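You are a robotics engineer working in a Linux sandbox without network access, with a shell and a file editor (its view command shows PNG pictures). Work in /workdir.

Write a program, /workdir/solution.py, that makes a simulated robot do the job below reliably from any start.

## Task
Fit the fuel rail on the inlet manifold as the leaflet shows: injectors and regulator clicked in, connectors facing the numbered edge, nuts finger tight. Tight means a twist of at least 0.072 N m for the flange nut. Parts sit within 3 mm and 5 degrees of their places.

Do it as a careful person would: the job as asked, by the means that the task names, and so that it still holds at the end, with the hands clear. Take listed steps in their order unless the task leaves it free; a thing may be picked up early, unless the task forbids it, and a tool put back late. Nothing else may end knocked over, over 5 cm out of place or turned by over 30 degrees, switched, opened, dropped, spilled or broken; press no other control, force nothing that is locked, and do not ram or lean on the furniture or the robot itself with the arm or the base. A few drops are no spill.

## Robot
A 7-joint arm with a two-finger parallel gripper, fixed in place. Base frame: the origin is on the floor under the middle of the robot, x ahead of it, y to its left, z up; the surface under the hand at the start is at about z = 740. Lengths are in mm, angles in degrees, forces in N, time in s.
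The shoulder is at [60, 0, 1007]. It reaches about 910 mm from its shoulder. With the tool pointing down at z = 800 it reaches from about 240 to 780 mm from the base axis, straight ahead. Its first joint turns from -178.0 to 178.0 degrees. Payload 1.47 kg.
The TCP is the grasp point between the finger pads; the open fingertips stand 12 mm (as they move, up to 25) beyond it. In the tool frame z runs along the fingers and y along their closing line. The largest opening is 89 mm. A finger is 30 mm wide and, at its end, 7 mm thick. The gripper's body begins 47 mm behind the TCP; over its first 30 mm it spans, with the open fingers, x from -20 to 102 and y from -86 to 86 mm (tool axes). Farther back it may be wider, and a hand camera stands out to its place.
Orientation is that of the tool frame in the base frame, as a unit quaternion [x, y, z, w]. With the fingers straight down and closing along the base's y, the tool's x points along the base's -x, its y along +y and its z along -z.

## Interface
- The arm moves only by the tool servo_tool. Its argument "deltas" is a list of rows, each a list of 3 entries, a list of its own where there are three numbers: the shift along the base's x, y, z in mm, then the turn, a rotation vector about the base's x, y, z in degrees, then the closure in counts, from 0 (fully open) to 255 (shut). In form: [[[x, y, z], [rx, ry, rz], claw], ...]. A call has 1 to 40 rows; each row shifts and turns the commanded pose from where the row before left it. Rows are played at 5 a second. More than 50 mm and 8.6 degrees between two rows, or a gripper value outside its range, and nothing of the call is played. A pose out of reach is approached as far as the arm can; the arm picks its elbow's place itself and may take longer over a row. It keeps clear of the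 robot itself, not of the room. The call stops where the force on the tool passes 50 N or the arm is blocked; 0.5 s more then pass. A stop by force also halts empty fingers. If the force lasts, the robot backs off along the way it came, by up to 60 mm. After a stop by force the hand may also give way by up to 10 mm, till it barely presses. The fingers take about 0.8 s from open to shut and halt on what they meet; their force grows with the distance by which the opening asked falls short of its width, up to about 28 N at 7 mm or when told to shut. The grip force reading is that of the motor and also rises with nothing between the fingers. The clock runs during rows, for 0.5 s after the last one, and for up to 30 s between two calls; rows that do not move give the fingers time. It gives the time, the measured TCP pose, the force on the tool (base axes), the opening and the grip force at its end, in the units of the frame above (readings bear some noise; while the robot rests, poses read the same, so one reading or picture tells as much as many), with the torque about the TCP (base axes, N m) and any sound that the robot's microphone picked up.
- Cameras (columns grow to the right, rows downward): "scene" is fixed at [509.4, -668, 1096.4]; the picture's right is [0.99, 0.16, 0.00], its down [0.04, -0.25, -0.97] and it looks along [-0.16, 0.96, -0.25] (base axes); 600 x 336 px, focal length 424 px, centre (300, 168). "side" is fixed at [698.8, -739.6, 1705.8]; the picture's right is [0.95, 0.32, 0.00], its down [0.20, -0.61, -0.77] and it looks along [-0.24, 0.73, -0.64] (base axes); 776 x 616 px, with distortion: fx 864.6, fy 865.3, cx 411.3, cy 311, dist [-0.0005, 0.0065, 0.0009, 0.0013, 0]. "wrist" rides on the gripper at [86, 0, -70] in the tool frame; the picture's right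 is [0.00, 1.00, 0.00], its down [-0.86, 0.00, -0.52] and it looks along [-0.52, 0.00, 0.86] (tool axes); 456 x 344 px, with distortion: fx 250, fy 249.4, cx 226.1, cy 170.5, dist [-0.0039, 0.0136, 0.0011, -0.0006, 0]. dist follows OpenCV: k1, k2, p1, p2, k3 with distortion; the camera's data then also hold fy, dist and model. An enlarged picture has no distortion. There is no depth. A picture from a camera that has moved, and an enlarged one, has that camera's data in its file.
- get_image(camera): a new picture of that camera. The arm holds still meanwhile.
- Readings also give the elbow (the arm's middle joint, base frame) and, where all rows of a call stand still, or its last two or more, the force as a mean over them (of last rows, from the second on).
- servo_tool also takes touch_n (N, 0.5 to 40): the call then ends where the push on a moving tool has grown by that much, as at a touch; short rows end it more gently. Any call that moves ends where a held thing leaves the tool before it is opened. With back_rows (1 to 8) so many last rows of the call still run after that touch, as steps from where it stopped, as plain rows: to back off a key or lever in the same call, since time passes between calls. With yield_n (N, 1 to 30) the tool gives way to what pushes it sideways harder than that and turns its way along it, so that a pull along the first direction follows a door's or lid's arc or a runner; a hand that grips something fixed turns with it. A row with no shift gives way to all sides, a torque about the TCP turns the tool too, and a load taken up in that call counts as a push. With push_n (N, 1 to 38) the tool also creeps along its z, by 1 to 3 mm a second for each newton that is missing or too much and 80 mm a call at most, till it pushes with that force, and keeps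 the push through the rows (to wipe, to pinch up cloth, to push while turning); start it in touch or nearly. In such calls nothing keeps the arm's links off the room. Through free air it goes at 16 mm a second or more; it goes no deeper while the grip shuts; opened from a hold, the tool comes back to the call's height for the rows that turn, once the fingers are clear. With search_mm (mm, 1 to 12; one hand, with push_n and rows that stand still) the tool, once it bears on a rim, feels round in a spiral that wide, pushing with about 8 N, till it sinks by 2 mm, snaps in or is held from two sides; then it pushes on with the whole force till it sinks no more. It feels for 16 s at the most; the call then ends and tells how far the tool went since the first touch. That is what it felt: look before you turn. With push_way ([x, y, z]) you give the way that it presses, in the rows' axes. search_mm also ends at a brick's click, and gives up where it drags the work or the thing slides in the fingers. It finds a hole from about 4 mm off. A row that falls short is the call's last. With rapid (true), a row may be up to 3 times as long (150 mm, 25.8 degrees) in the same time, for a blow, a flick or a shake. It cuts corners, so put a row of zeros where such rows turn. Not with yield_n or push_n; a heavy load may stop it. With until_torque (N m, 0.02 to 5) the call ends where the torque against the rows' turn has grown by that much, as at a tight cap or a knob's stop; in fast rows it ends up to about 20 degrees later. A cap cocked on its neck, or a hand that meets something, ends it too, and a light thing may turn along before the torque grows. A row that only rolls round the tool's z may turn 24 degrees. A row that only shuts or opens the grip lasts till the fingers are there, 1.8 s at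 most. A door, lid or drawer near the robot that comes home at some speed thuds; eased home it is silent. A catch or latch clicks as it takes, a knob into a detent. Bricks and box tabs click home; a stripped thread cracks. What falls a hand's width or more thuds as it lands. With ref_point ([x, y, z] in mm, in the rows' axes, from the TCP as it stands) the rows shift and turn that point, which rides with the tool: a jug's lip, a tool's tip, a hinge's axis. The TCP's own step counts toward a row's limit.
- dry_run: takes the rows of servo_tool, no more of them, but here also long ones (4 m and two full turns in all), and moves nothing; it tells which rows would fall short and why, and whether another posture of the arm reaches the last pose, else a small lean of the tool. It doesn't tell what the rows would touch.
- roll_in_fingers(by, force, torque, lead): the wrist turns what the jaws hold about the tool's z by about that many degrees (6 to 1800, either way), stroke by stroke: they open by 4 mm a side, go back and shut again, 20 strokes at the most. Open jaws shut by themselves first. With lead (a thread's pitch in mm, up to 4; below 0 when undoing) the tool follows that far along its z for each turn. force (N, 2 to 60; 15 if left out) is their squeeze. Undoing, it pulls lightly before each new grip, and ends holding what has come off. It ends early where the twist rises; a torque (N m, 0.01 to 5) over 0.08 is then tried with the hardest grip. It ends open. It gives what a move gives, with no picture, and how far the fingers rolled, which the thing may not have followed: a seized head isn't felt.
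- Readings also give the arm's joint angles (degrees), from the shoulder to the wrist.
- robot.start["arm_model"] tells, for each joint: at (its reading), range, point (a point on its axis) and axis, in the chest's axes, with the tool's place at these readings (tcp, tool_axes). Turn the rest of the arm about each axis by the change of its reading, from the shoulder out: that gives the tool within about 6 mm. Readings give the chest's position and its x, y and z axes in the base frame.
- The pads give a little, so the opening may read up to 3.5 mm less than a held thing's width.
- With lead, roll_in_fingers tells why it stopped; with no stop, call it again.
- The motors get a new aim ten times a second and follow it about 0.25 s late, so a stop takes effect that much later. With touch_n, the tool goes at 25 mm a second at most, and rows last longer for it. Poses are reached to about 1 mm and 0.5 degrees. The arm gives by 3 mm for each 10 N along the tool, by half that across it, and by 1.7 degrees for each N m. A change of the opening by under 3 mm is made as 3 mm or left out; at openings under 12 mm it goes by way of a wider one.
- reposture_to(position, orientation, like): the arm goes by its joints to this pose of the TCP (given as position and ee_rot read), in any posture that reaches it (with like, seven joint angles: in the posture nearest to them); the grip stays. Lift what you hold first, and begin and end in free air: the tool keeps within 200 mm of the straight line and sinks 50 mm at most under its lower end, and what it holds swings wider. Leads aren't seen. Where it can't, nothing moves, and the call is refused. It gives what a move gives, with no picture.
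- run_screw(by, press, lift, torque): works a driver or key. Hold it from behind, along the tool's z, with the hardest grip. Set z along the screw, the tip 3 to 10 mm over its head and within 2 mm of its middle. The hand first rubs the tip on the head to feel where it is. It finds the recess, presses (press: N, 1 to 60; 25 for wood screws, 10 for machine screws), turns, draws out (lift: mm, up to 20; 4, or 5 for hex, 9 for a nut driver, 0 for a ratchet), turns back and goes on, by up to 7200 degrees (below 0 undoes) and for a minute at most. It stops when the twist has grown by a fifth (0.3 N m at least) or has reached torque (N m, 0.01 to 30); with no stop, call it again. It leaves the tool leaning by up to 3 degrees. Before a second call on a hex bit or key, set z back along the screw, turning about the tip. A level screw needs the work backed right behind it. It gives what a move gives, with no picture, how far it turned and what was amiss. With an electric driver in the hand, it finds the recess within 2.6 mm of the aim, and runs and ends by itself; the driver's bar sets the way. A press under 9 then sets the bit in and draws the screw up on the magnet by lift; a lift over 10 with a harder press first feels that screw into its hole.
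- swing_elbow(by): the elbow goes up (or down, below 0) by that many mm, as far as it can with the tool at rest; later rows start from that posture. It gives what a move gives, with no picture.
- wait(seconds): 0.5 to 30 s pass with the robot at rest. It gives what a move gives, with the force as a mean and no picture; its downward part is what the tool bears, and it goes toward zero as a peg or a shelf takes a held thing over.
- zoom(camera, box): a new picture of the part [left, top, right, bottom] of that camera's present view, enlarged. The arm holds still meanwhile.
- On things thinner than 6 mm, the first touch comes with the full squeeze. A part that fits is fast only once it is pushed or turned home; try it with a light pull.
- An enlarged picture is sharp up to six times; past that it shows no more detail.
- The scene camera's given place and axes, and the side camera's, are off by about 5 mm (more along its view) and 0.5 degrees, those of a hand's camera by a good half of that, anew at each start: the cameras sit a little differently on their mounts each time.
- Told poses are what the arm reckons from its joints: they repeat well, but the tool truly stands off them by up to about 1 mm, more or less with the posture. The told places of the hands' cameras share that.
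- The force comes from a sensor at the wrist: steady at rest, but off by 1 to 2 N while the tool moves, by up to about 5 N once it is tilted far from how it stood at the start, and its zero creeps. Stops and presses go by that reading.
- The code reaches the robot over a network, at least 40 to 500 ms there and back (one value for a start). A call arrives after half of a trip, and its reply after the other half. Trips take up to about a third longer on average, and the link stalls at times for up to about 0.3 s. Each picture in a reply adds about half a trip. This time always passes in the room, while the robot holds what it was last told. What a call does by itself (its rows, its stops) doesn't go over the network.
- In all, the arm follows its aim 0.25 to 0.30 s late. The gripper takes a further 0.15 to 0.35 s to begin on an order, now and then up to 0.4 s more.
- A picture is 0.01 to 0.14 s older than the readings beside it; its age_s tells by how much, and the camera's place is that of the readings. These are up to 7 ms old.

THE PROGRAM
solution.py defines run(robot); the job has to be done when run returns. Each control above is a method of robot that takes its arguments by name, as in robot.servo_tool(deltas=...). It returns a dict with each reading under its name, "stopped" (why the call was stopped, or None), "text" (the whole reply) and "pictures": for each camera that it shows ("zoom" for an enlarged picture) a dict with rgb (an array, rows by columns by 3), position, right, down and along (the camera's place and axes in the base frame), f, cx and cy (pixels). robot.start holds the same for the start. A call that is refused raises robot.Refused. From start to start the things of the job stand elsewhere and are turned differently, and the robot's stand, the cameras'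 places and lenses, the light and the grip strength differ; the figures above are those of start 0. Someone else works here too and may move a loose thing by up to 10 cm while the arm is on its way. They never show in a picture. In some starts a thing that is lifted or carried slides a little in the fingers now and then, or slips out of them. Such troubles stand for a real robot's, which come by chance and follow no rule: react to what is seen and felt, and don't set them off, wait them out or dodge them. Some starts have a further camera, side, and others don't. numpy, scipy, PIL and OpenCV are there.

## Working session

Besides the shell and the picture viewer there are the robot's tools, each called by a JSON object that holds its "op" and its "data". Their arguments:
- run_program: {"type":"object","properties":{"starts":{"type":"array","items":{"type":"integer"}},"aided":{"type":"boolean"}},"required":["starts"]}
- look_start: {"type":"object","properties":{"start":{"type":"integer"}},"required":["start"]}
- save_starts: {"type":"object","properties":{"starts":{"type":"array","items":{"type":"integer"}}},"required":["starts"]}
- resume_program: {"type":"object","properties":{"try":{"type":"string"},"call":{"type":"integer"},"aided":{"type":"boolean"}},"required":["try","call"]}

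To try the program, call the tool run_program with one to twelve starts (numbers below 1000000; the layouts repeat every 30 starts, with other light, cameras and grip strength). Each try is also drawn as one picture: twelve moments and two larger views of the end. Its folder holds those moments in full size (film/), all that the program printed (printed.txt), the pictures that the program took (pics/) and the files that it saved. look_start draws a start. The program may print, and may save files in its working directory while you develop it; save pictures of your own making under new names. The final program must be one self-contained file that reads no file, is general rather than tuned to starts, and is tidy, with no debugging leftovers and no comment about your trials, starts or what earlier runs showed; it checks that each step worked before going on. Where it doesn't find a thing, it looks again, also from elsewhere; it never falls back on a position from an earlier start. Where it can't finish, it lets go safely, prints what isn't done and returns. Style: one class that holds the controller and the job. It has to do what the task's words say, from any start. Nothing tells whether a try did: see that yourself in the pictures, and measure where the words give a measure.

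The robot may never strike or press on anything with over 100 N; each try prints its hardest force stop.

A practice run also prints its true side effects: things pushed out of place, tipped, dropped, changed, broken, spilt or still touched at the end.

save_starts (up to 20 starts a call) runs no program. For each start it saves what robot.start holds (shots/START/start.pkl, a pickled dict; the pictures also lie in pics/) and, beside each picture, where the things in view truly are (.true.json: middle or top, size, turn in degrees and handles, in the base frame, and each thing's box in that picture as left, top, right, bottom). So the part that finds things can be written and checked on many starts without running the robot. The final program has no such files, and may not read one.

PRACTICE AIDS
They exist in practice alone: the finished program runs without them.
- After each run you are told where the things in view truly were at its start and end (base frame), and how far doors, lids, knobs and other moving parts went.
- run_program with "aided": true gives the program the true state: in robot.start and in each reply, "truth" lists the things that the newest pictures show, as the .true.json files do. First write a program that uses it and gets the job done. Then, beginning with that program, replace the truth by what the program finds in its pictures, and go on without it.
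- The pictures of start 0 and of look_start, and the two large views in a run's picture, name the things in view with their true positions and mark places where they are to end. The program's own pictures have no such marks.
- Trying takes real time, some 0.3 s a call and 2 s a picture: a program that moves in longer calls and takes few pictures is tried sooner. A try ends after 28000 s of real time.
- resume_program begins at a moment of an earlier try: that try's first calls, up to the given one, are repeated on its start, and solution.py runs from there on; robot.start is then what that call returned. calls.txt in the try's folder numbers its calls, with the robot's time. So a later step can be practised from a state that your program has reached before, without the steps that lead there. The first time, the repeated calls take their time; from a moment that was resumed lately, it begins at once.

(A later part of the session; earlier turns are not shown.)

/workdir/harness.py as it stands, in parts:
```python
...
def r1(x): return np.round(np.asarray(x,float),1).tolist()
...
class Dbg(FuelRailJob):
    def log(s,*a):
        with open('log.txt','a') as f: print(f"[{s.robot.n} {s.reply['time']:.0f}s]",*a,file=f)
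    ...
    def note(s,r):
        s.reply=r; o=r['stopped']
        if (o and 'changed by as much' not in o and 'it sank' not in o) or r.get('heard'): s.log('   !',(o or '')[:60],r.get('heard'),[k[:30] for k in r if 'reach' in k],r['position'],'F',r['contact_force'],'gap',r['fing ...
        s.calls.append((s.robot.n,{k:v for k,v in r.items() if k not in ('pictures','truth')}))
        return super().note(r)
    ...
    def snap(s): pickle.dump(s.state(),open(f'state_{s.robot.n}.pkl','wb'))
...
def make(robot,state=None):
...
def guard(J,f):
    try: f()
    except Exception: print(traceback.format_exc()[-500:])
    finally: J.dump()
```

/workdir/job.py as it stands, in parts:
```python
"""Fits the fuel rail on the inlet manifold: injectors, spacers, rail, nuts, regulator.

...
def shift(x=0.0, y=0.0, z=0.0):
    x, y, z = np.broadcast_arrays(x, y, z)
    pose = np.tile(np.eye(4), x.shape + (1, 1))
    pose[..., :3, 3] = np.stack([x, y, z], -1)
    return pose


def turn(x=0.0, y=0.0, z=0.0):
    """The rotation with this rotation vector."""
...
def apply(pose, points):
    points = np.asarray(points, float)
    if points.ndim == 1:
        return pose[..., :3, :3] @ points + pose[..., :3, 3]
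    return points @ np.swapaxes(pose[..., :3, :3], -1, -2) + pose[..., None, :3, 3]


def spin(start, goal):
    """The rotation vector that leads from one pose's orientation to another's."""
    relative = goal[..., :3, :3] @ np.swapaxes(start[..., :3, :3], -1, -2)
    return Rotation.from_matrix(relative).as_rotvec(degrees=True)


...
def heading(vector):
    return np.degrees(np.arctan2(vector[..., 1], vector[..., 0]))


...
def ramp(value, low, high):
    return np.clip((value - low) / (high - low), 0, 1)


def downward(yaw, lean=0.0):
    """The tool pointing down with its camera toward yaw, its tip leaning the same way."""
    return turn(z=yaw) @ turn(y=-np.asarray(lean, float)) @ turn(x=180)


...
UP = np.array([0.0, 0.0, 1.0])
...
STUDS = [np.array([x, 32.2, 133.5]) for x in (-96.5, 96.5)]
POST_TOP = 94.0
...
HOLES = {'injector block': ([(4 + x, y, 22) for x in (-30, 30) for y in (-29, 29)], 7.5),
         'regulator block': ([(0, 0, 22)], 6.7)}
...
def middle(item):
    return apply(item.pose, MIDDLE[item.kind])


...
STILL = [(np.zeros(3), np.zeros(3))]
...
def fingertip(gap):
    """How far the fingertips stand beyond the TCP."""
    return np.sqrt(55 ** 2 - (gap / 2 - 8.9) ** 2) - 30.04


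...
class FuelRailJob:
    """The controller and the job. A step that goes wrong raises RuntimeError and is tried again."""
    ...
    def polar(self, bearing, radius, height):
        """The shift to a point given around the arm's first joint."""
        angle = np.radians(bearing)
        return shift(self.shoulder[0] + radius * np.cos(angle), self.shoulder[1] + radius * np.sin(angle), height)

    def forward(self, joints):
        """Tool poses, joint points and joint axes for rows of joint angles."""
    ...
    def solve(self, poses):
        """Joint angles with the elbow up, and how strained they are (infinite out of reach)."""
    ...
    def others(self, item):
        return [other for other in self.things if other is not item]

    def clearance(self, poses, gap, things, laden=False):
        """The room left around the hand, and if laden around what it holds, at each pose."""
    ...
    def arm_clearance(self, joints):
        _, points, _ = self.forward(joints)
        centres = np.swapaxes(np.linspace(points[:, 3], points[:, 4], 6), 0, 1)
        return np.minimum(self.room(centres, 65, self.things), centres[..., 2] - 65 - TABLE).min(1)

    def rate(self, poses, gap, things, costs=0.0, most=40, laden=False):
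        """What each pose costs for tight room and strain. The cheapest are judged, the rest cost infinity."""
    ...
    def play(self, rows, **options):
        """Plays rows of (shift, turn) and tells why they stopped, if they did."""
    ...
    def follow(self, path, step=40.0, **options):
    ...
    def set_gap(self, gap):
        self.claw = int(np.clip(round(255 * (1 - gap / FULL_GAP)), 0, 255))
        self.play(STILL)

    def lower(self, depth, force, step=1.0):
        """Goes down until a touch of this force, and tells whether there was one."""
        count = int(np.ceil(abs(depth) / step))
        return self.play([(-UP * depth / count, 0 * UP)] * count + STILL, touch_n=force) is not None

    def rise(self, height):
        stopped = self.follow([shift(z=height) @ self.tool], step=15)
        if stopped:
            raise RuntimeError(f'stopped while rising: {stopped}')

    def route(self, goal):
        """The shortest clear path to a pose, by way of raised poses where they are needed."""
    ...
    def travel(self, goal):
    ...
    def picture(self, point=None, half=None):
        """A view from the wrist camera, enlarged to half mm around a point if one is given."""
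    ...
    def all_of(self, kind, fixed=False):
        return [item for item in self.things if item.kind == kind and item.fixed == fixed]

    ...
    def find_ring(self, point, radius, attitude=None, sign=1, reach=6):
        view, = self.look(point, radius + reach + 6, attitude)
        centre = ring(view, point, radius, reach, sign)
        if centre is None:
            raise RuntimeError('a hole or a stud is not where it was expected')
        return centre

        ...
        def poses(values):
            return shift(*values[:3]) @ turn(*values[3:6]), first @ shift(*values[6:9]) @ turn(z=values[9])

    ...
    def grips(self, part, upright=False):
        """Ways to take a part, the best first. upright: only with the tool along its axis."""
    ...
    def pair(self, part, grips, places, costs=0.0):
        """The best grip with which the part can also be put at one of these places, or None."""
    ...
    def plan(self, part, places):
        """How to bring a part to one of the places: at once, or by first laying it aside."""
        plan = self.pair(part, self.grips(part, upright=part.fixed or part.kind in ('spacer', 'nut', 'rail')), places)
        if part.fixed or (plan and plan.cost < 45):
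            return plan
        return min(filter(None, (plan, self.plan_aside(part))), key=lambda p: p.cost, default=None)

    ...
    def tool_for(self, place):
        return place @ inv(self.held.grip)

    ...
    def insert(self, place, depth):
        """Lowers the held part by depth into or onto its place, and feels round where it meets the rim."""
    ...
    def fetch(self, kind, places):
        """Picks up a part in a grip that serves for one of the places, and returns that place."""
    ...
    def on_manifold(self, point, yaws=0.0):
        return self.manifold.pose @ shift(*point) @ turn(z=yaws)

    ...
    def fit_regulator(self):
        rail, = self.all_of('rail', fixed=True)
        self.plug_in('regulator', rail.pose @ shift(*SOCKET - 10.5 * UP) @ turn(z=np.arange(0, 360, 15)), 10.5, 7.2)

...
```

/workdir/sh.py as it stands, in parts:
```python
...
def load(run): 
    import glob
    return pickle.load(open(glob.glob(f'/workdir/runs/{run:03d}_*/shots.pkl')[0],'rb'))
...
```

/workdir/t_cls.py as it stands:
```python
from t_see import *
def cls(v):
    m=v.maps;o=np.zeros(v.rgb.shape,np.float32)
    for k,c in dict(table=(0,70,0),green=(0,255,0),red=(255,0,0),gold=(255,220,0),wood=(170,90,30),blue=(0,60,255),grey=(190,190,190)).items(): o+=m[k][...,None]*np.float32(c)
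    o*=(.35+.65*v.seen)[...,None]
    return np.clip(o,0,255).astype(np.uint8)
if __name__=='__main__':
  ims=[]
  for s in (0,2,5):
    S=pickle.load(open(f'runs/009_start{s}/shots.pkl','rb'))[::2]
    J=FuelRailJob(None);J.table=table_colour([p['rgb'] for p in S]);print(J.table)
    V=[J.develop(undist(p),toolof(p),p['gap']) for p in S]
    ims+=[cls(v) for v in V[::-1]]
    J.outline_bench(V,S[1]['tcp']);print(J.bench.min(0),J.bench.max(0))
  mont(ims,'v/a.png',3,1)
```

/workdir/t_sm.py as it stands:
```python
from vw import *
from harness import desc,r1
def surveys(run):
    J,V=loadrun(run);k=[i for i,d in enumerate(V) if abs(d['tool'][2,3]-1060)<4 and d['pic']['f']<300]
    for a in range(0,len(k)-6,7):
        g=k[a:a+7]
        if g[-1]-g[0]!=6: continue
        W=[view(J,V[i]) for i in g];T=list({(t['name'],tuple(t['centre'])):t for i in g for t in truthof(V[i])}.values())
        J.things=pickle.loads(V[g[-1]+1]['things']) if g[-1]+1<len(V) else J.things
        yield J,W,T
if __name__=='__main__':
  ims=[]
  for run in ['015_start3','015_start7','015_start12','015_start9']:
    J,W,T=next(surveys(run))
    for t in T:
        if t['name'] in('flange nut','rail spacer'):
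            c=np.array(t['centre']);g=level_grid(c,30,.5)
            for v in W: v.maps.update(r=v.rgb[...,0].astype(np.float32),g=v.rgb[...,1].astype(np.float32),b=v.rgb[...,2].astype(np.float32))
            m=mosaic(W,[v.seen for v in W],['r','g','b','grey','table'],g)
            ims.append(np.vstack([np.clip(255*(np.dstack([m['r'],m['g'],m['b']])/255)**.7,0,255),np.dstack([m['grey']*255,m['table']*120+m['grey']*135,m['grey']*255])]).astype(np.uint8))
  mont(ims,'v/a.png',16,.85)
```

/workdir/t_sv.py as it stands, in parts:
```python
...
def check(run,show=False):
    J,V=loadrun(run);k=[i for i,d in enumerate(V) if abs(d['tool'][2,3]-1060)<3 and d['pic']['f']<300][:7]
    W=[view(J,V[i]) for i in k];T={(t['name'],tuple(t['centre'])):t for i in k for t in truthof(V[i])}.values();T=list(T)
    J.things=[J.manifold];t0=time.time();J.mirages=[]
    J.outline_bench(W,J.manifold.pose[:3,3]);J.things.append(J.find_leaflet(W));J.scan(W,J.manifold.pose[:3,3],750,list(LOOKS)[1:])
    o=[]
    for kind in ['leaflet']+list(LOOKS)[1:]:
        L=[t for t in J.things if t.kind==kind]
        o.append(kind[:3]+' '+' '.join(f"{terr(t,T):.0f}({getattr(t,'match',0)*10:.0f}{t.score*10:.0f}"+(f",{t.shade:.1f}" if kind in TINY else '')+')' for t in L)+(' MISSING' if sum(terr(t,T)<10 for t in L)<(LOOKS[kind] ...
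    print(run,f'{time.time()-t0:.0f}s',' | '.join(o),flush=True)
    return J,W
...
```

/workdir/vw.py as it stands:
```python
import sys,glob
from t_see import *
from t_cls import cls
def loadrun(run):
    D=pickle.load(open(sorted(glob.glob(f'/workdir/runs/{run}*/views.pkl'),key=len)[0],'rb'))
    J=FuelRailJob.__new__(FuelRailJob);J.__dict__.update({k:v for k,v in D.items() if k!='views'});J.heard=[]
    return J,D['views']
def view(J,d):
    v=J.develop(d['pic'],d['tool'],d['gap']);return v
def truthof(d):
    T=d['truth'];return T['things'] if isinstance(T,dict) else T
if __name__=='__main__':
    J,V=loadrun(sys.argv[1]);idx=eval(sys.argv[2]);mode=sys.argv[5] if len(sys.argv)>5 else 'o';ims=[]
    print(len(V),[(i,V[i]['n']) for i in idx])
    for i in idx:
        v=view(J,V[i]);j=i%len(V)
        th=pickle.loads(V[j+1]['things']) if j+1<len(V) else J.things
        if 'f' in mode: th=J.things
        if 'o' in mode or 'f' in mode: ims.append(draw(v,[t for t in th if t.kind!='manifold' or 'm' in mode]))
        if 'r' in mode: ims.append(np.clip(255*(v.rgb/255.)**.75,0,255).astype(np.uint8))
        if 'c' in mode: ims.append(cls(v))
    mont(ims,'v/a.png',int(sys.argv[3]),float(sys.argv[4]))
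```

```bash
cd /workdir && cat > ed.py <<'E'
class Ed:
    def __init__(s,f='job.py'): s.f=f; s.s=open(f).read()
    def rep(s,a,b):
        assert s.s.count(a)==1,(s.s.count(a),a); s.s=s.s.replace(a,b)
    def cut(s,a,b,new):
        assert s.s.count(a)==1,(s.s.count(a),a); i=s.s.index(a); j=s.s.index(b,i); s.s=s.s[:i]+new+s.s[j:]
    def __enter__(s): return s
    def __exit__(s,t,*a):
        if t is None: compile(s.s,s.f,'exec'); open(s.f,'w').write(s.s)
E
python3 - <<'E'
from ed import Ed
with Ed() as e:
    e.rep("from scipy.spatial.transform","from scipy.sparse.csgraph import dijkstra\nfrom scipy.spatial.transform")
    e.rep("""    body += [(0, 0, -180, 50), (0, 0, -225, 52), (-43, 0, -95, 24), (-43, 0, -115, 24)]
""","""    body += [(0, 0, -180, 50), (0, 0, -225, 52)] + [(-45, y, z, 15) for y in (-7, 7) for z in (-91, -103, -116)]
""")
    e.cut("        strain = 6 * (ramp(elbow, 135","    def room(","""        strain = 6 * (ramp(elbow, 135, 178) + ramp(elbow, 35, 15) + ramp(wrist, 45, 15) + ramp(roll, 60, 120))
        strain += 4 * ramp(twist, 130, 165) + 8 * ramp(twist, 160, 170) + twist / 90
        fine = (norm(error, axis=1) < 0.004) & (15 < elbow) & (elbow < 178) & (15 < wrist) & (wrist < 150)
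        return joints, np.where(fine & (roll < 120) & (twist < 170), strain, np.inf)

""")
    e.cut("    def rate(self","    # ------------------------------------------------------------ moving",'''    def rate(self, poses, gap, things, costs=0.0, most=40, lift=0):
        """What each pose costs for tight room and strain. The cheapest are judged, the rest cost infinity.

        lift: the hand must also be free to come down to it from this height.
        """
        costs, rated = costs + np.zeros(len(poses)), np.full(len(poses), np.inf)
        wanted = np.flatnonzero(np.isfinite(costs))
        room = self.clearance(poses[wanted], gap, things)
        costs[wanted] += np.where(room > 0.5, 12 * ramp(room, 6, 0.5) + 2 * ramp(room, 20, 6), np.inf)
        order = np.argsort(costs)[:np.isfinite(costs).sum()]
        for first in range(0, len(order), 100):
            batch = order[first:first + 100]
            joints, strain = self.solve(poses[batch])
            rated[batch] = np.where(self.arm_clearance(joints) > 10, costs[batch] + strain, np.inf)
            batch = batch[np.isfinite(rated[batch])]
            if lift and len(batch):
                room = np.min([self.clearance(shift(z=lift * share) @ poses[batch], gap, things)
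                               for share in (0.3, 0.6, 1)], axis=0)
                free = (room > 1) & np.isfinite(self.solve(shift(z=lift) @ poses[batch])[1])
                rated[batch] += np.where(free, 5 * ramp(room, 10, 1), np.inf)
            if np.isfinite(rated).sum() >= most:
                break
        return rated

''')
    e.cut("    def route(self","    def travel(",'''    def route(self, goal):
        """The shortest clear path to a pose, by way of raised and sidelong poses where they are needed."""
        stops = [self.tool, goal]
        for end in stops[:2]:
            bearing = self.bearing(end[:3, 3])
            yaw = bearing - np.clip(self.solve(end[None])[0][0, 6], -120, 120)
            stops += [shift(z=rise) @ end for rise in (25, 50, 90, 140, 200, 270)]
            stops += [shift(*side) @ end for side in apply(turn(z=bearing + np.arange(90, 271, 45)), (80, 0, 15))]
            stops += [self.polar(bearing, 420, z) @ downward(yaw) for z in (920, 1000, 1090)]
        stops = np.array(stops)
        joints, strain = self.solve(stops)
        strain[:2] = 0
        lengths = norm(stops[:, None, :3, 3] - stops[:, :3, 3], axis=2) + 20 + strain + strain[:, None]
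        end_room = self.clearance(stops[:2], self.gap, self.things, True) - 2
        legs = {}

        def leg(a, b):
            straight = norm(stops[a, :2, 3] - stops[b, :2, 3]) < 1 and norm(spin(stops[a], stops[b])) < 1
            count = int(max(abs(joints[a] - joints[b]).max() / 3, norm((stops[a] - stops[b])[:3, 3]) / 15)) + 2
            angles = np.linspace(joints[a], joints[b], count)
            path = self.forward(angles)[0]
            path[:, 2, 3] = np.linspace(stops[a, 2, 3], stops[b, 2, 3], count)
            path[-1] = stops[b]
            needed = np.full(count, 22.0)
            for end, room in zip(stops, end_room):
                away = norm((path - end)[:, :2, 3], axis=1) + abs(spin(path, end)).max(1)
                needed = np.minimum(needed, room + away / 6)
            if (self.clearance(path, self.gap, self.things, True) < needed).any() or self.arm_clearance(angles).min() < 5:
                lengths[a, b] = np.inf
            return path[-1:] if straight else path[::-2][::-1]

        while True:
            before = dijkstra(lengths, indices=0, return_predecessors=True)[1]
            if before[1] < 0:
                raise RuntimeError('no clear way for the hand')
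            steps = [(before[1], 1)]
            while steps[0][0]:
                steps.insert(0, (before[steps[0][0]], steps[0][0]))
            legs.update({step: leg(*step) for step in steps if step not in legs})
            if all(np.isfinite(lengths[step]) for step in steps):
                return [pose for step in steps for pose in legs[step]]

''')
    e.rep("(0.5 if len(directions) == 2 else 0.14)","(0.5 if len(directions) == 2 else 0.3)")
    e.rep("(0, -15, 15, -30, 30, -42, 42, -50, 50, -58, 58)","(0, -7, 7, -15, 15, -22, 22, -30, 30, -42, 42, -50, 50, -58, 58)")
    e.rep("self.others(part), costs + extra, most=150)","self.others(part), costs + extra, 250, 40)")
    e.cut("    def pair(self","    def free_places",'''    def pair(self, part, grips, places, costs=0.0):
        """The best grip with which the part can also be put at one of these places, or None."""
        carry = places @ inv(part.pose)
        tilts = np.degrees(np.arccos(np.clip([-carry[0, 2] @ grip.tool[:, 2] for grip in grips], -1, 1)))
        ranks = [grip.cost for grip in grips] + 6 * ramp(tilts, 35, 60)
        best, tried = None, []
        for index in np.argsort(ranks):
            grip = grips[index]
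            if len(tried) == 30 or (best and ranks[index] > best.cost - 3):
                break
            if tilts[index] > 62 or any(norm(spin(grip.tool, other.tool)) < 6 and grip.width == other.width for other in tried):
                continue
            tried.append(grip)
            rated = ranks[index] + self.rate(carry @ grip.tool, grip.gap, self.others(part), costs, 10, 45)
            if np.isfinite(rated.min()) and (best is None or rated.min() < best.cost):
                best = Record(part=part, grip=grip, place=places[rated.argmin()], cost=rated.min(), aside=False)
        return best

''')
E
cat > t_pl.py <<'E'
from t_sm import *
def block_places(J,kind):
    b,=J.all_of(kind+' block');depth=12.6 if kind=='injector' else 10.5
    P=np.concatenate([shift(*h-depth*UP)@turn(z=np.arange(0,360,15)) for h in apply(b.pose,HOLES[b.kind][0])])
    return P[np.isfinite(J.rate(P@shift(z=47)@downward(90),35,J.things,most=100))] if kind=='injector' else P
def places(J,kind):
    if kind in('injector','regulator'): return block_places(J,kind)
    if kind=='rail': return J.on_manifold([0,0,88])[None]
    return J.on_manifold([*STUDS[0][:2],POST_TOP+(40 if kind=='nut' else 0)],np.arange(0,360,30))
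def show(p): return 'NONE' if p is None else f"{'A' if p.aside else ''}{p.cost:.0f}(w{p.grip.width:.0f} t{np.degrees(np.arccos(-p.grip.tool[2,2])):.0f})"
def report(J,kinds=('injector','spacer','rail','nut','regulator')):
    o=[]
    for kind in kinds:
        for p in J.all_of(kind):
            p.__dict__.setdefault('doubt',0)
            if p.doubt>20: continue
            t0=time.time();P=places(J,kind);pl=J.plan(p,P);s=f"{kind[:3]} r{norm((middle(p)-J.shoulder)[:2]):.0f} {show(pl)}"
            if pl and pl.aside:
                old=p.pose;p.pose=pl.place;s+='>'+show(J.plan(p,P));p.pose=old
            o.append(s+(f' {time.time()-t0:.0f}s' if time.time()-t0>3 else ''))
    return o
def load_state(f):
    J=FuelRailJob.__new__(FuelRailJob);J.__dict__.update(pickle.load(open(f,'rb')));return J
if __name__=='__main__':
    for run in sys.argv[1:]:
        f=min(glob.glob(f'runs/{run}/state_*.pkl'),key=lambda f:int(f.split('_')[-1][:-4]))
        print(run,'; '.join(report(load_state(f))),flush=True)
E
python3 t_pl.py 015_start3 015_start7 015_start9 015_start12
```

```text
015_start3 inj r682 A53(w37 t4)>15(w37 t50) 4s; inj r751 A53(w37 t15)>14(w37 t42) 3s; inj r560 11(w37 t50); inj r700 A56(w21 t1)>12(w37 t50) 4s; spa r833 A51(w19 t30)>5(w19 t0) 5s; spa r715 6(w19 t0); rai r375 8(w22 t0); nut r383 14(w14 t0); nut r553 10(w14 t0); nut r251 18(w14 t0); nut r570 9(w14 t0); reg r343 18(w42 t42)
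015_start7 inj r488 14(w37 t42); inj r605 A54(w21 t1)>10(w37 t58) 5s; inj r361 12(w37 t42); inj r597 A56(w37 t3)>10(w37 t50) 4s; spa r678 3(w19 t0); spa r653 A49(w19 t15)>6(w19 t0) 5s; rai r386 7(w22 t0); nut r669 8(w14 t0); nut r705 8(w14 t0); reg r526 7(w42 t30)
015_start9 inj r731 A54(w37 t30)>15(w37 t50) 5s; inj r530 33(w37 t42); inj r710 A64(w67 t1)>10(w37 t58); inj r511 A58(w37 t1)>11(w37 t50) 3s; spa r336 10(w19 t0); spa r659 18(w19 t0); rai r448 5(w22 t0); nut r598 8(w14 t0); nut r583 8(w14 t0); nut r747 A53(w14 t7)>8(w14 t0); nut r338 15(w14 t0); reg r475 20(w42 t30)
015_start12 inj r477 A54(w21 t2)>10(w37 t50) 3s; inj r597 18(w37 t50); inj r227 A57(w21 t30)>A52(w21 t4) 4s; inj r325 36(w21 t58); spa r327 11(w19 t0); spa r375 17(w19 t0); rai r277 11(w22 t0); nut r431 12(w14 t0); nut r663 8(w14 t0); nut r924 NONE; reg r507 11(w42 t42)
```

```bash
cd /workdir && ls runs/016_start3/*.pkl && cat > solution.py <<'E'
import sys; sys.path.insert(0,'/workdir')
from harness import *
def run(robot):
    J=make(robot,'016_start3/state_535.pkl');self=J
    def tr(tag):
        J.picture();T=J.robot.truth;T=T['things'] if isinstance(T,dict) else T
        t=min([t for t in T if t['name']=='flange nut'],key=lambda t:norm(t['centre']-J.tool[:3,3]))
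        J.log(tag,'nut',t['centre'],t['yaw'],t['tilt'],'tip',r1(apply(J.tool,(0,0,fingertip(13.2)))),'F',J.reply['contact_force'],J.reply['moment'],J.reply.get('fingers rolled'),J.reply['stopped'],J.gap,'yaw',r1(heading(J.tool[:3,0])))
    def nut(stud):
        seat = self.fetch('nut', self.on_manifold(stud, np.arange(0, 360, 30)))
        seat[:2, 3] = self.find_ring(apply(self.manifold.pose, stud), 3, self.tool_for(seat), -1, 3)[:2]
        self.travel(shift(z=25) @ self.tool_for(seat));J.log('seat',r1(seat[:3,3]));J.snap()
        self.follow([shift(z=-12) @ self.tool_for(seat)], step=2, touch_n=3);tr('touch')
        self.play(STILL*10,push_n=4,push_way=[0,0,-1],yield_n=1.5);tr('push')
        self.play(STILL*10,push_n=6,push_way=[0,0,-1],yield_n=1.5);tr('push')
        self.lower(-3,3);tr('ease')
        self.held=None
        self.set_gap(22);tr('open')
        for i in range(8):
            self.note(self.robot.roll_in_fingers(by=720, force=15, torque=0.13, lead=1.25));tr('roll')
            if self.reply['stopped']: break
        self.set_gap(0);tr('shut')
        self.play([(0*UP,-UP*1.5)]*10+STILL,until_torque=.15);tr('twist')
        self.set_gap(22);tr('open')
        self.rise(40)
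    def f():
        for stud in STUDS: nut(stud)
        J.fit_regulator()
    guard(J,f)
E
```

```text
runs/016_start3/state_535.pkl
runs/016_start3/state_559.pkl
runs/016_start3/views.pkl
```

{"op": "resume_program", "data": {"try": "016_start3", "call": 535, "aided": true}}

```text
start 3: the program ran to its end; ended at 1760 s after 116 calls; force stops 0; side effects: none; picture: runs/017_start3/film.png
truly, at the start (base frame, mm): fuel rail middle [398.0, 122.0, 762.0], turned 100.0 degrees; rail spacer middle [531.0, -239.0, 750.0], turned -145.0 degrees; rail spacer middle [765.0, -118.0, 750.0], turned -178.0 degrees; fuel injector middle [604.0, 446.0, 750.0], turned 104.0 degrees; fuel injector middle [358.0, 483.0, 750.0], turned 67.0 degrees; fuel injector middle [398.0, 588.0, 750.0], turned 169.0 degrees; fuel injector middle [629.0, 493.0, 750.0], turned 118.0 degrees; pressure regulator middle [371.0, -151.0, 761.0], turned -47.0 degrees; flange nut middle [307.0, 41.0, 745.0], turned 21.0 degrees; flange nut middle [377.0, -215.0, 745.0], turned 62.0 degrees
truly, at the end (base frame, mm): fuel rail middle [536.0, 164.0, 850.0], turned -90.0 degrees; rail spacer middle [553.0, 246.0, 843.0], turned 139.0 degrees; fuel injector middle [513.0, 102.0, 806.0], turned -90.0 degrees; fuel injector middle [513.0, 294.0, 806.0], turned -90.0 degrees; fuel injector middle [513.0, 6.0, 806.0], turned -90.0 degrees; fuel injector middle [513.0, 198.0, 806.0], turned -91.0 degrees; pressure regulator middle [458.0, -132.0, 761.0], turned -74.0 degrees; flange nut middle [553.0, 54.0, 864.0], turned 2.0 degrees; flange nut middle [553.0, 246.0, 864.0], turned 102.0 degrees; regulator block middle [601.0, -180.0, 751.0], turned -90.0 degrees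; fuel rail leaflet middle [781.0, 152.0, 873.0], turned -90.0 degrees
self.route(goal))
  File "/workdir/job.py", line 608, in follow
    return self.play(rows + STILL, **options)
           ~~~~~~~~~^^^^^^^^^^^^^^^^^^^^^^^^^
  File "/workdir/job.py", line 596, in play
    stopped = self.note(self.robot.servo_tool(deltas=deltas, **options))
  File "/workdir/harness.py", line 28, in note
    return super().note(r)
           ~~~~~~~~~~~~^^^
  File "/workdir/job.py", line 491, in note
    raise RuntimeError(f'the {kind} slipped')
RuntimeError: the regulator slipped

real 533 calls 651 pics 40 cpu 10
```

```bash
cd /workdir && cat runs/017_start3/log.txt | cut -c1-200
```

```text
[542 1254s] examine nut@[377.5, -213.9, 745.0] ax[0.0, 0.0, 1.0] yaw0.0 m0.00 s1.00
[542 1254s]   plan 13.7 False
[549 1267s] take nut gap 13.2 w 13.8 cost 12.3 z [0.0, 0.0, -1.0] err [0.2, -0.8, 0.6]
[552 1275s] find_ring [0.3, -0.8, 0.0]
[553 1277s] seat [553.5, 246.7, 873.5]
[555 1281s] touch nut [554.0, 246.0, 877.0] 121.0 1 tip [554.0, 247.1, 875.6] F [-0.1, 0.7, 0.3] [-0.12, 0.05, -0.03] None stopped in row 16: the force on the tool changed by as much as was asked; the
[557 1284s] push nut [553.0, 246.0, 871.0] 121.0 0 tip [553.1, 246.8, 869.7] F [-2.3, 0.1, 5.1] [-0.15, 0.1, -0.01] None None 13.2 yaw 30.0
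[559 1288s] push nut [553.0, 246.0, 871.0] 121.0 0 tip [553.2, 246.8, 869.7] F [-0.1, 0.9, 5.1] [-0.12, 0.07, -0.01] None None 13.2 yaw 30.0
[561 1290s] ease nut [553.0, 246.0, 871.0] 121.0 0 tip [553.1, 246.9, 869.7] F [2.1, 2.1, 2.6] [-0.11, -0.02, -0.02] None None 13.2 yaw 30.0
[563 1292s] open nut [553.0, 246.0, 871.0] 121.0 0 tip [552.5, 246.0, 868.1] F [0.1, 0.7, 0.1] [-0.12, 0.03, -0.02] None None 22.5 yaw 30.0
[565 1334s] roll nut [553.0, 246.0, 869.0] 125.0 0 tip [552.1, 246.3, 866.2] F [0.2, 0.5, 0.0] [-0.07, 0.05, -0.02] 720.0 None 21.3 yaw -145.4
[567 1392s] roll nut [553.0, 246.0, 867.0] 125.0 0 tip [552.3, 246.2, 863.3] F [0.1, 0.6, 0.3] [-0.1, 0.03, -0.01] 720.0 None 21.3 yaw 34.2
[569 1443s] roll nut [553.0, 246.0, 864.0] 124.0 0 tip [552.9, 246.8, 860.7] F [-0.1, 0.8, 0.3] [-0.12, 0.01, -0.02] 720.0 None 21.3 yaw 34.2
[570 1456s]    ! the twist at the wrist rose to the torque asked for None [] [552.9, 246.9, 885.6] F [0.2, 0.6, 0.3] gap 21.3
[571 1456s] roll nut [553.0, 246.0, 864.0] 103.0 0 tip [553.1, 246.8, 860.7] F [0.2, 0.6, 0.3] [-0.1, 0.05, -0.02] 11.0 the twist at the wrist rose to the torque asked for 21.3 yaw 13.7
[573 1458s] shut nut [553.0, 246.0, 864.0] 103.0 0 tip [553.0, 246.7, 860.7] F [0.4, 0.5, 0.4] [-0.07, 0.12, -0.02] None None 13.2 yaw 13.7
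[574 1460s]    ! stopped in row 3: the torque grew by the amount asked; the c None [] [552.9, 246.8, 885.5] F [0.6, 0.8, 0.2] gap 12.9
[575 1460s] twist nut [553.0, 246.0, 864.0] 102.0 0 tip [553.1, 246.7, 860.6] F [0.6, 0.8, 0.2] [-0.01, 0.05, -0.09] None stopped in row 3: the torque grew by the amount asked; the commanded pose is n
[577 1462s] open nut [553.0, 246.0, 864.0] 102.0 0 tip [553.1, 246.7, 860.7] F [0.3, 0.5, 0.2] [-0.09, 0.05, -0.01] None None 22.5 yaw 12.2
[583 1473s] examine nut@[306.9, 41.2, 745.0] ax[0.0, 0.0, 1.0] yaw0.0 m0.00 s1.00
[583 1473s]   plan 18.1 False
[589 1484s] take nut gap 14.7 w 13.8 cost 16.7 z [0.0, 0.0, -1.0] err [0.9, 0.1, 0.4]
[592 1490s] find_ring [0.0, 0.3, 0.0]
[593 1492s] seat [553.5, 54.8, 873.5]
[595 1496s] touch nut [553.0, 54.0, 871.0] 24.0 0 tip [554.3, 54.9, 869.5] F [0.0, 0.4, 1.0] [-0.15, 0.04, -0.01] None stopped in row 19: the force on the tool changed by as much as was asked; the com
[597 1500s] push nut [553.0, 54.0, 871.0] 24.0 0 tip [554.2, 54.9, 869.4] F [0.5, 0.1, 3.5] [-0.15, -0.06, -0.01] None None 14.7 yaw 15.1
[599 1503s] push nut [553.0, 54.0, 871.0] 25.0 0 tip [554.1, 54.9, 869.4] F [-0.3, -0.1, 5.5] [-0.14, 0.04, -0.01] None None 14.7 yaw 15.1
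[601 1505s] ease nut [553.0, 54.0, 872.0] 25.0 0 tip [554.2, 54.9, 869.4] F [0.9, 0.3, 1.0] [-0.1, -0.02, -0.01] None stopped in row 4: the force on the tool changed by as much as was asked; the comma
[603 1507s] open nut [553.0, 54.0, 872.0] 25.0 0 tip [554.2, 54.9, 869.4] F [-0.2, 0.7, 0.5] [-0.12, -0.01, 0.0] None None 21.6 yaw 15.1
[605 1558s] roll nut [553.0, 54.0, 869.0] 44.0 0 tip [552.7, 54.5, 866.7] F [0.2, 0.3, 0.3] [-0.05, 0.05, -0.01] 720.0 None 23.1 yaw 14.3
[607 1610s] roll nut [553.0, 54.0, 867.0] 44.0 0 tip [552.7, 54.6, 864.1] F [-0.1, 0.4, 0.2] [-0.08, 0.01, -0.01] 720.0 None 21.3 yaw 14.4
[609 1660s] roll nut [553.0, 54.0, 864.0] 44.0 0 tip [553.0, 54.7, 861.2] F [0.0, 0.4, 0.1] [-0.07, 0.03, 0.0] 720.0 None 21.3 yaw 14.4
[610 1675s]    ! the twist at the wrist rose to the torque asked for None [] [553.5, 55.0, 885.8] F [0.2, 0.4, 0.3] gap 21.3
[611 1675s] roll nut [553.0, 54.0, 864.0] 3.0 0 tip [553.3, 54.9, 860.9] F [0.2, 0.4, 0.3] [-0.08, 0.05, -0.01] 30.0 the twist at the wrist rose to the torque asked for 21.3 yaw 33.4
[613 1677s] shut nut [553.0, 54.0, 864.0] 3.0 0 tip [553.3, 54.9, 860.9] F [0.2, 0.6, 0.4] [-0.09, 0.03, -0.02] None None 12.9 yaw 33.4
[614 1679s]    ! stopped in row 3: the torque grew by the amount asked; the c None [] [553.5, 55.0, 885.8] F [-0.4, 0.9, 0.5] gap 12.9
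[615 1679s] twist nut [553.0, 54.0, 864.0] 2.0 0 tip [553.3, 54.9, 860.9] F [-0.4, 0.9, 0.5] [-0.14, 0.08, -0.1] None stopped in row 3: the torque grew by the amount asked; the commanded pose is now t
[617 1681s] open nut [553.0, 54.0, 864.0] 2.0 0 tip [553.3, 54.9, 860.9] F [0.0, 0.5, 0.1] [-0.11, 0.02, -0.01] None None 22.5 yaw 32.4
[618 1683s] >> fit_regulator
[625 1699s] examine regulator@[371.2, -149.8, 761.0] ax[0.68, -0.73, 0.0] yaw43.2 m0.72 s0.72
[625 1699s]   plan 17.6 False
[631 1712s] take regulator gap 42.0 w 42 cost 4.0 z [-0.44, 0.51, -0.74] err [-0.2, -0.1, 0.7]
[635 1726s]   ins [0.2 0.4 7.8] [-0.2 -0.1  0.1] [0.5, 0.3, 0.1]
[636 1730s]   ins [ 1.1 -0.  -0.2] [0.1 0.2 0.1] [-0.3, 0.7, 5.9]
[643 1743s] examine regulator@[602.6, -179.5, 780.6] ax[0.0, 0.0, 1.0] yaw62.4 m0.00 s0.81
[649 1755s] take regulator gap 41.1 w 42 cost 2.2 z [-0.0, -0.0, -1.0] err [-0.6, -0.6, -0.2]
[651 1759s]    ! stopped in row 8: the held thing left the tool; the commande thud [] [455.9, -100.6, 945.8] F [0.1, 0.5, -0.1] gap 8.7
```

```bash
cd /workdir && for r in runs/01[2-5]_start*; do echo $r $(grep -c "\] take" $r/log.txt) takes; grep -B1 -E "left the tool|slipped" $r/log.txt | grep -v "^--" | sed -e 's/stopped in row/row/; s/the held thing left the tool; the commande/LEFT/; s/cost.*z \[/z [/; s/ err.*//' | cut -c1-120; done; python3 vw.py 017_start3 "range(35,40)" 5 .6 r
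```

```text
runs/012_start7 takes
runs/013_start12 takes
runs/013_start3 takes
runs/013_start7 takes
runs/013_start9 takes
runs/014_start7 2 takes
runs/015_start12 13 takes
runs/015_start3 19 takes
[65 166s] take injector gap 37.2 w 37.4 z [0.14, 0.24, -0.96]
[66 168s]    ! row 4: LEFT None [] [471.3, -303.3, 812.7] F [0.0, 0.1, 0.2] gap 23.7
[66 168s] Trying again: the injector slipped.
[67 170s] Trying again: the injector slipped.
runs/015_start7 17 takes
[47 114s] take injector gap 37.2 w 37.4 z [-0.5, -0.04, -0.86]
[48 116s]    ! row 4: LEFT None [] [369.7, 205.6, 811.6] F [0.5, -0.5, 1.3] gap 25.9
[48 116s] Trying again: the injector slipped.
[49 118s] Trying again: the injector slipped.
[332 810s] take injector gap 37.2 w 37.4 z [0.27, 0.03, -0.96]
[334 815s]    ! row 6: LEFT None [] [393.8, 425.4, 814.4] F [0.1, 0.5, -0.3] gap 0.0
[334 815s] Trying again: the injector slipped.
[370 893s] take injector gap 37.2 w 37.4 z [0.28, -0.02, -0.96]
[371 896s]    ! row 4: LEFT None [] [358.1, 438.8, 812.5] F [-0.1, 0.1, -0.5] gap 0.0
[371 896s] Trying again: the injector slipped.
runs/015_start9 9 takes
40 [(35, 631), (36, 634), (37, 641), (38, 643), (39, 649)]grep: runs/012_start7/log.txt: No such file or directory
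grep: runs/012_start7/log.txt: No such file or directory
grep: runs/013_start12/log.txt: No such file or directory
grep: runs/013_start12/log.txt: No such file or directory
grep: runs/013_start3/log.txt: No such file or directory
grep: runs/013_start3/log.txt: No such file or directory
grep: runs/013_start7/log.txt: No such file or directory
grep: runs/013_start7/log.txt: No such file or directory
grep: runs/013_start9/log.txt: No such file or directory
grep: runs/013_start9/log.txt: No such file or directory
```

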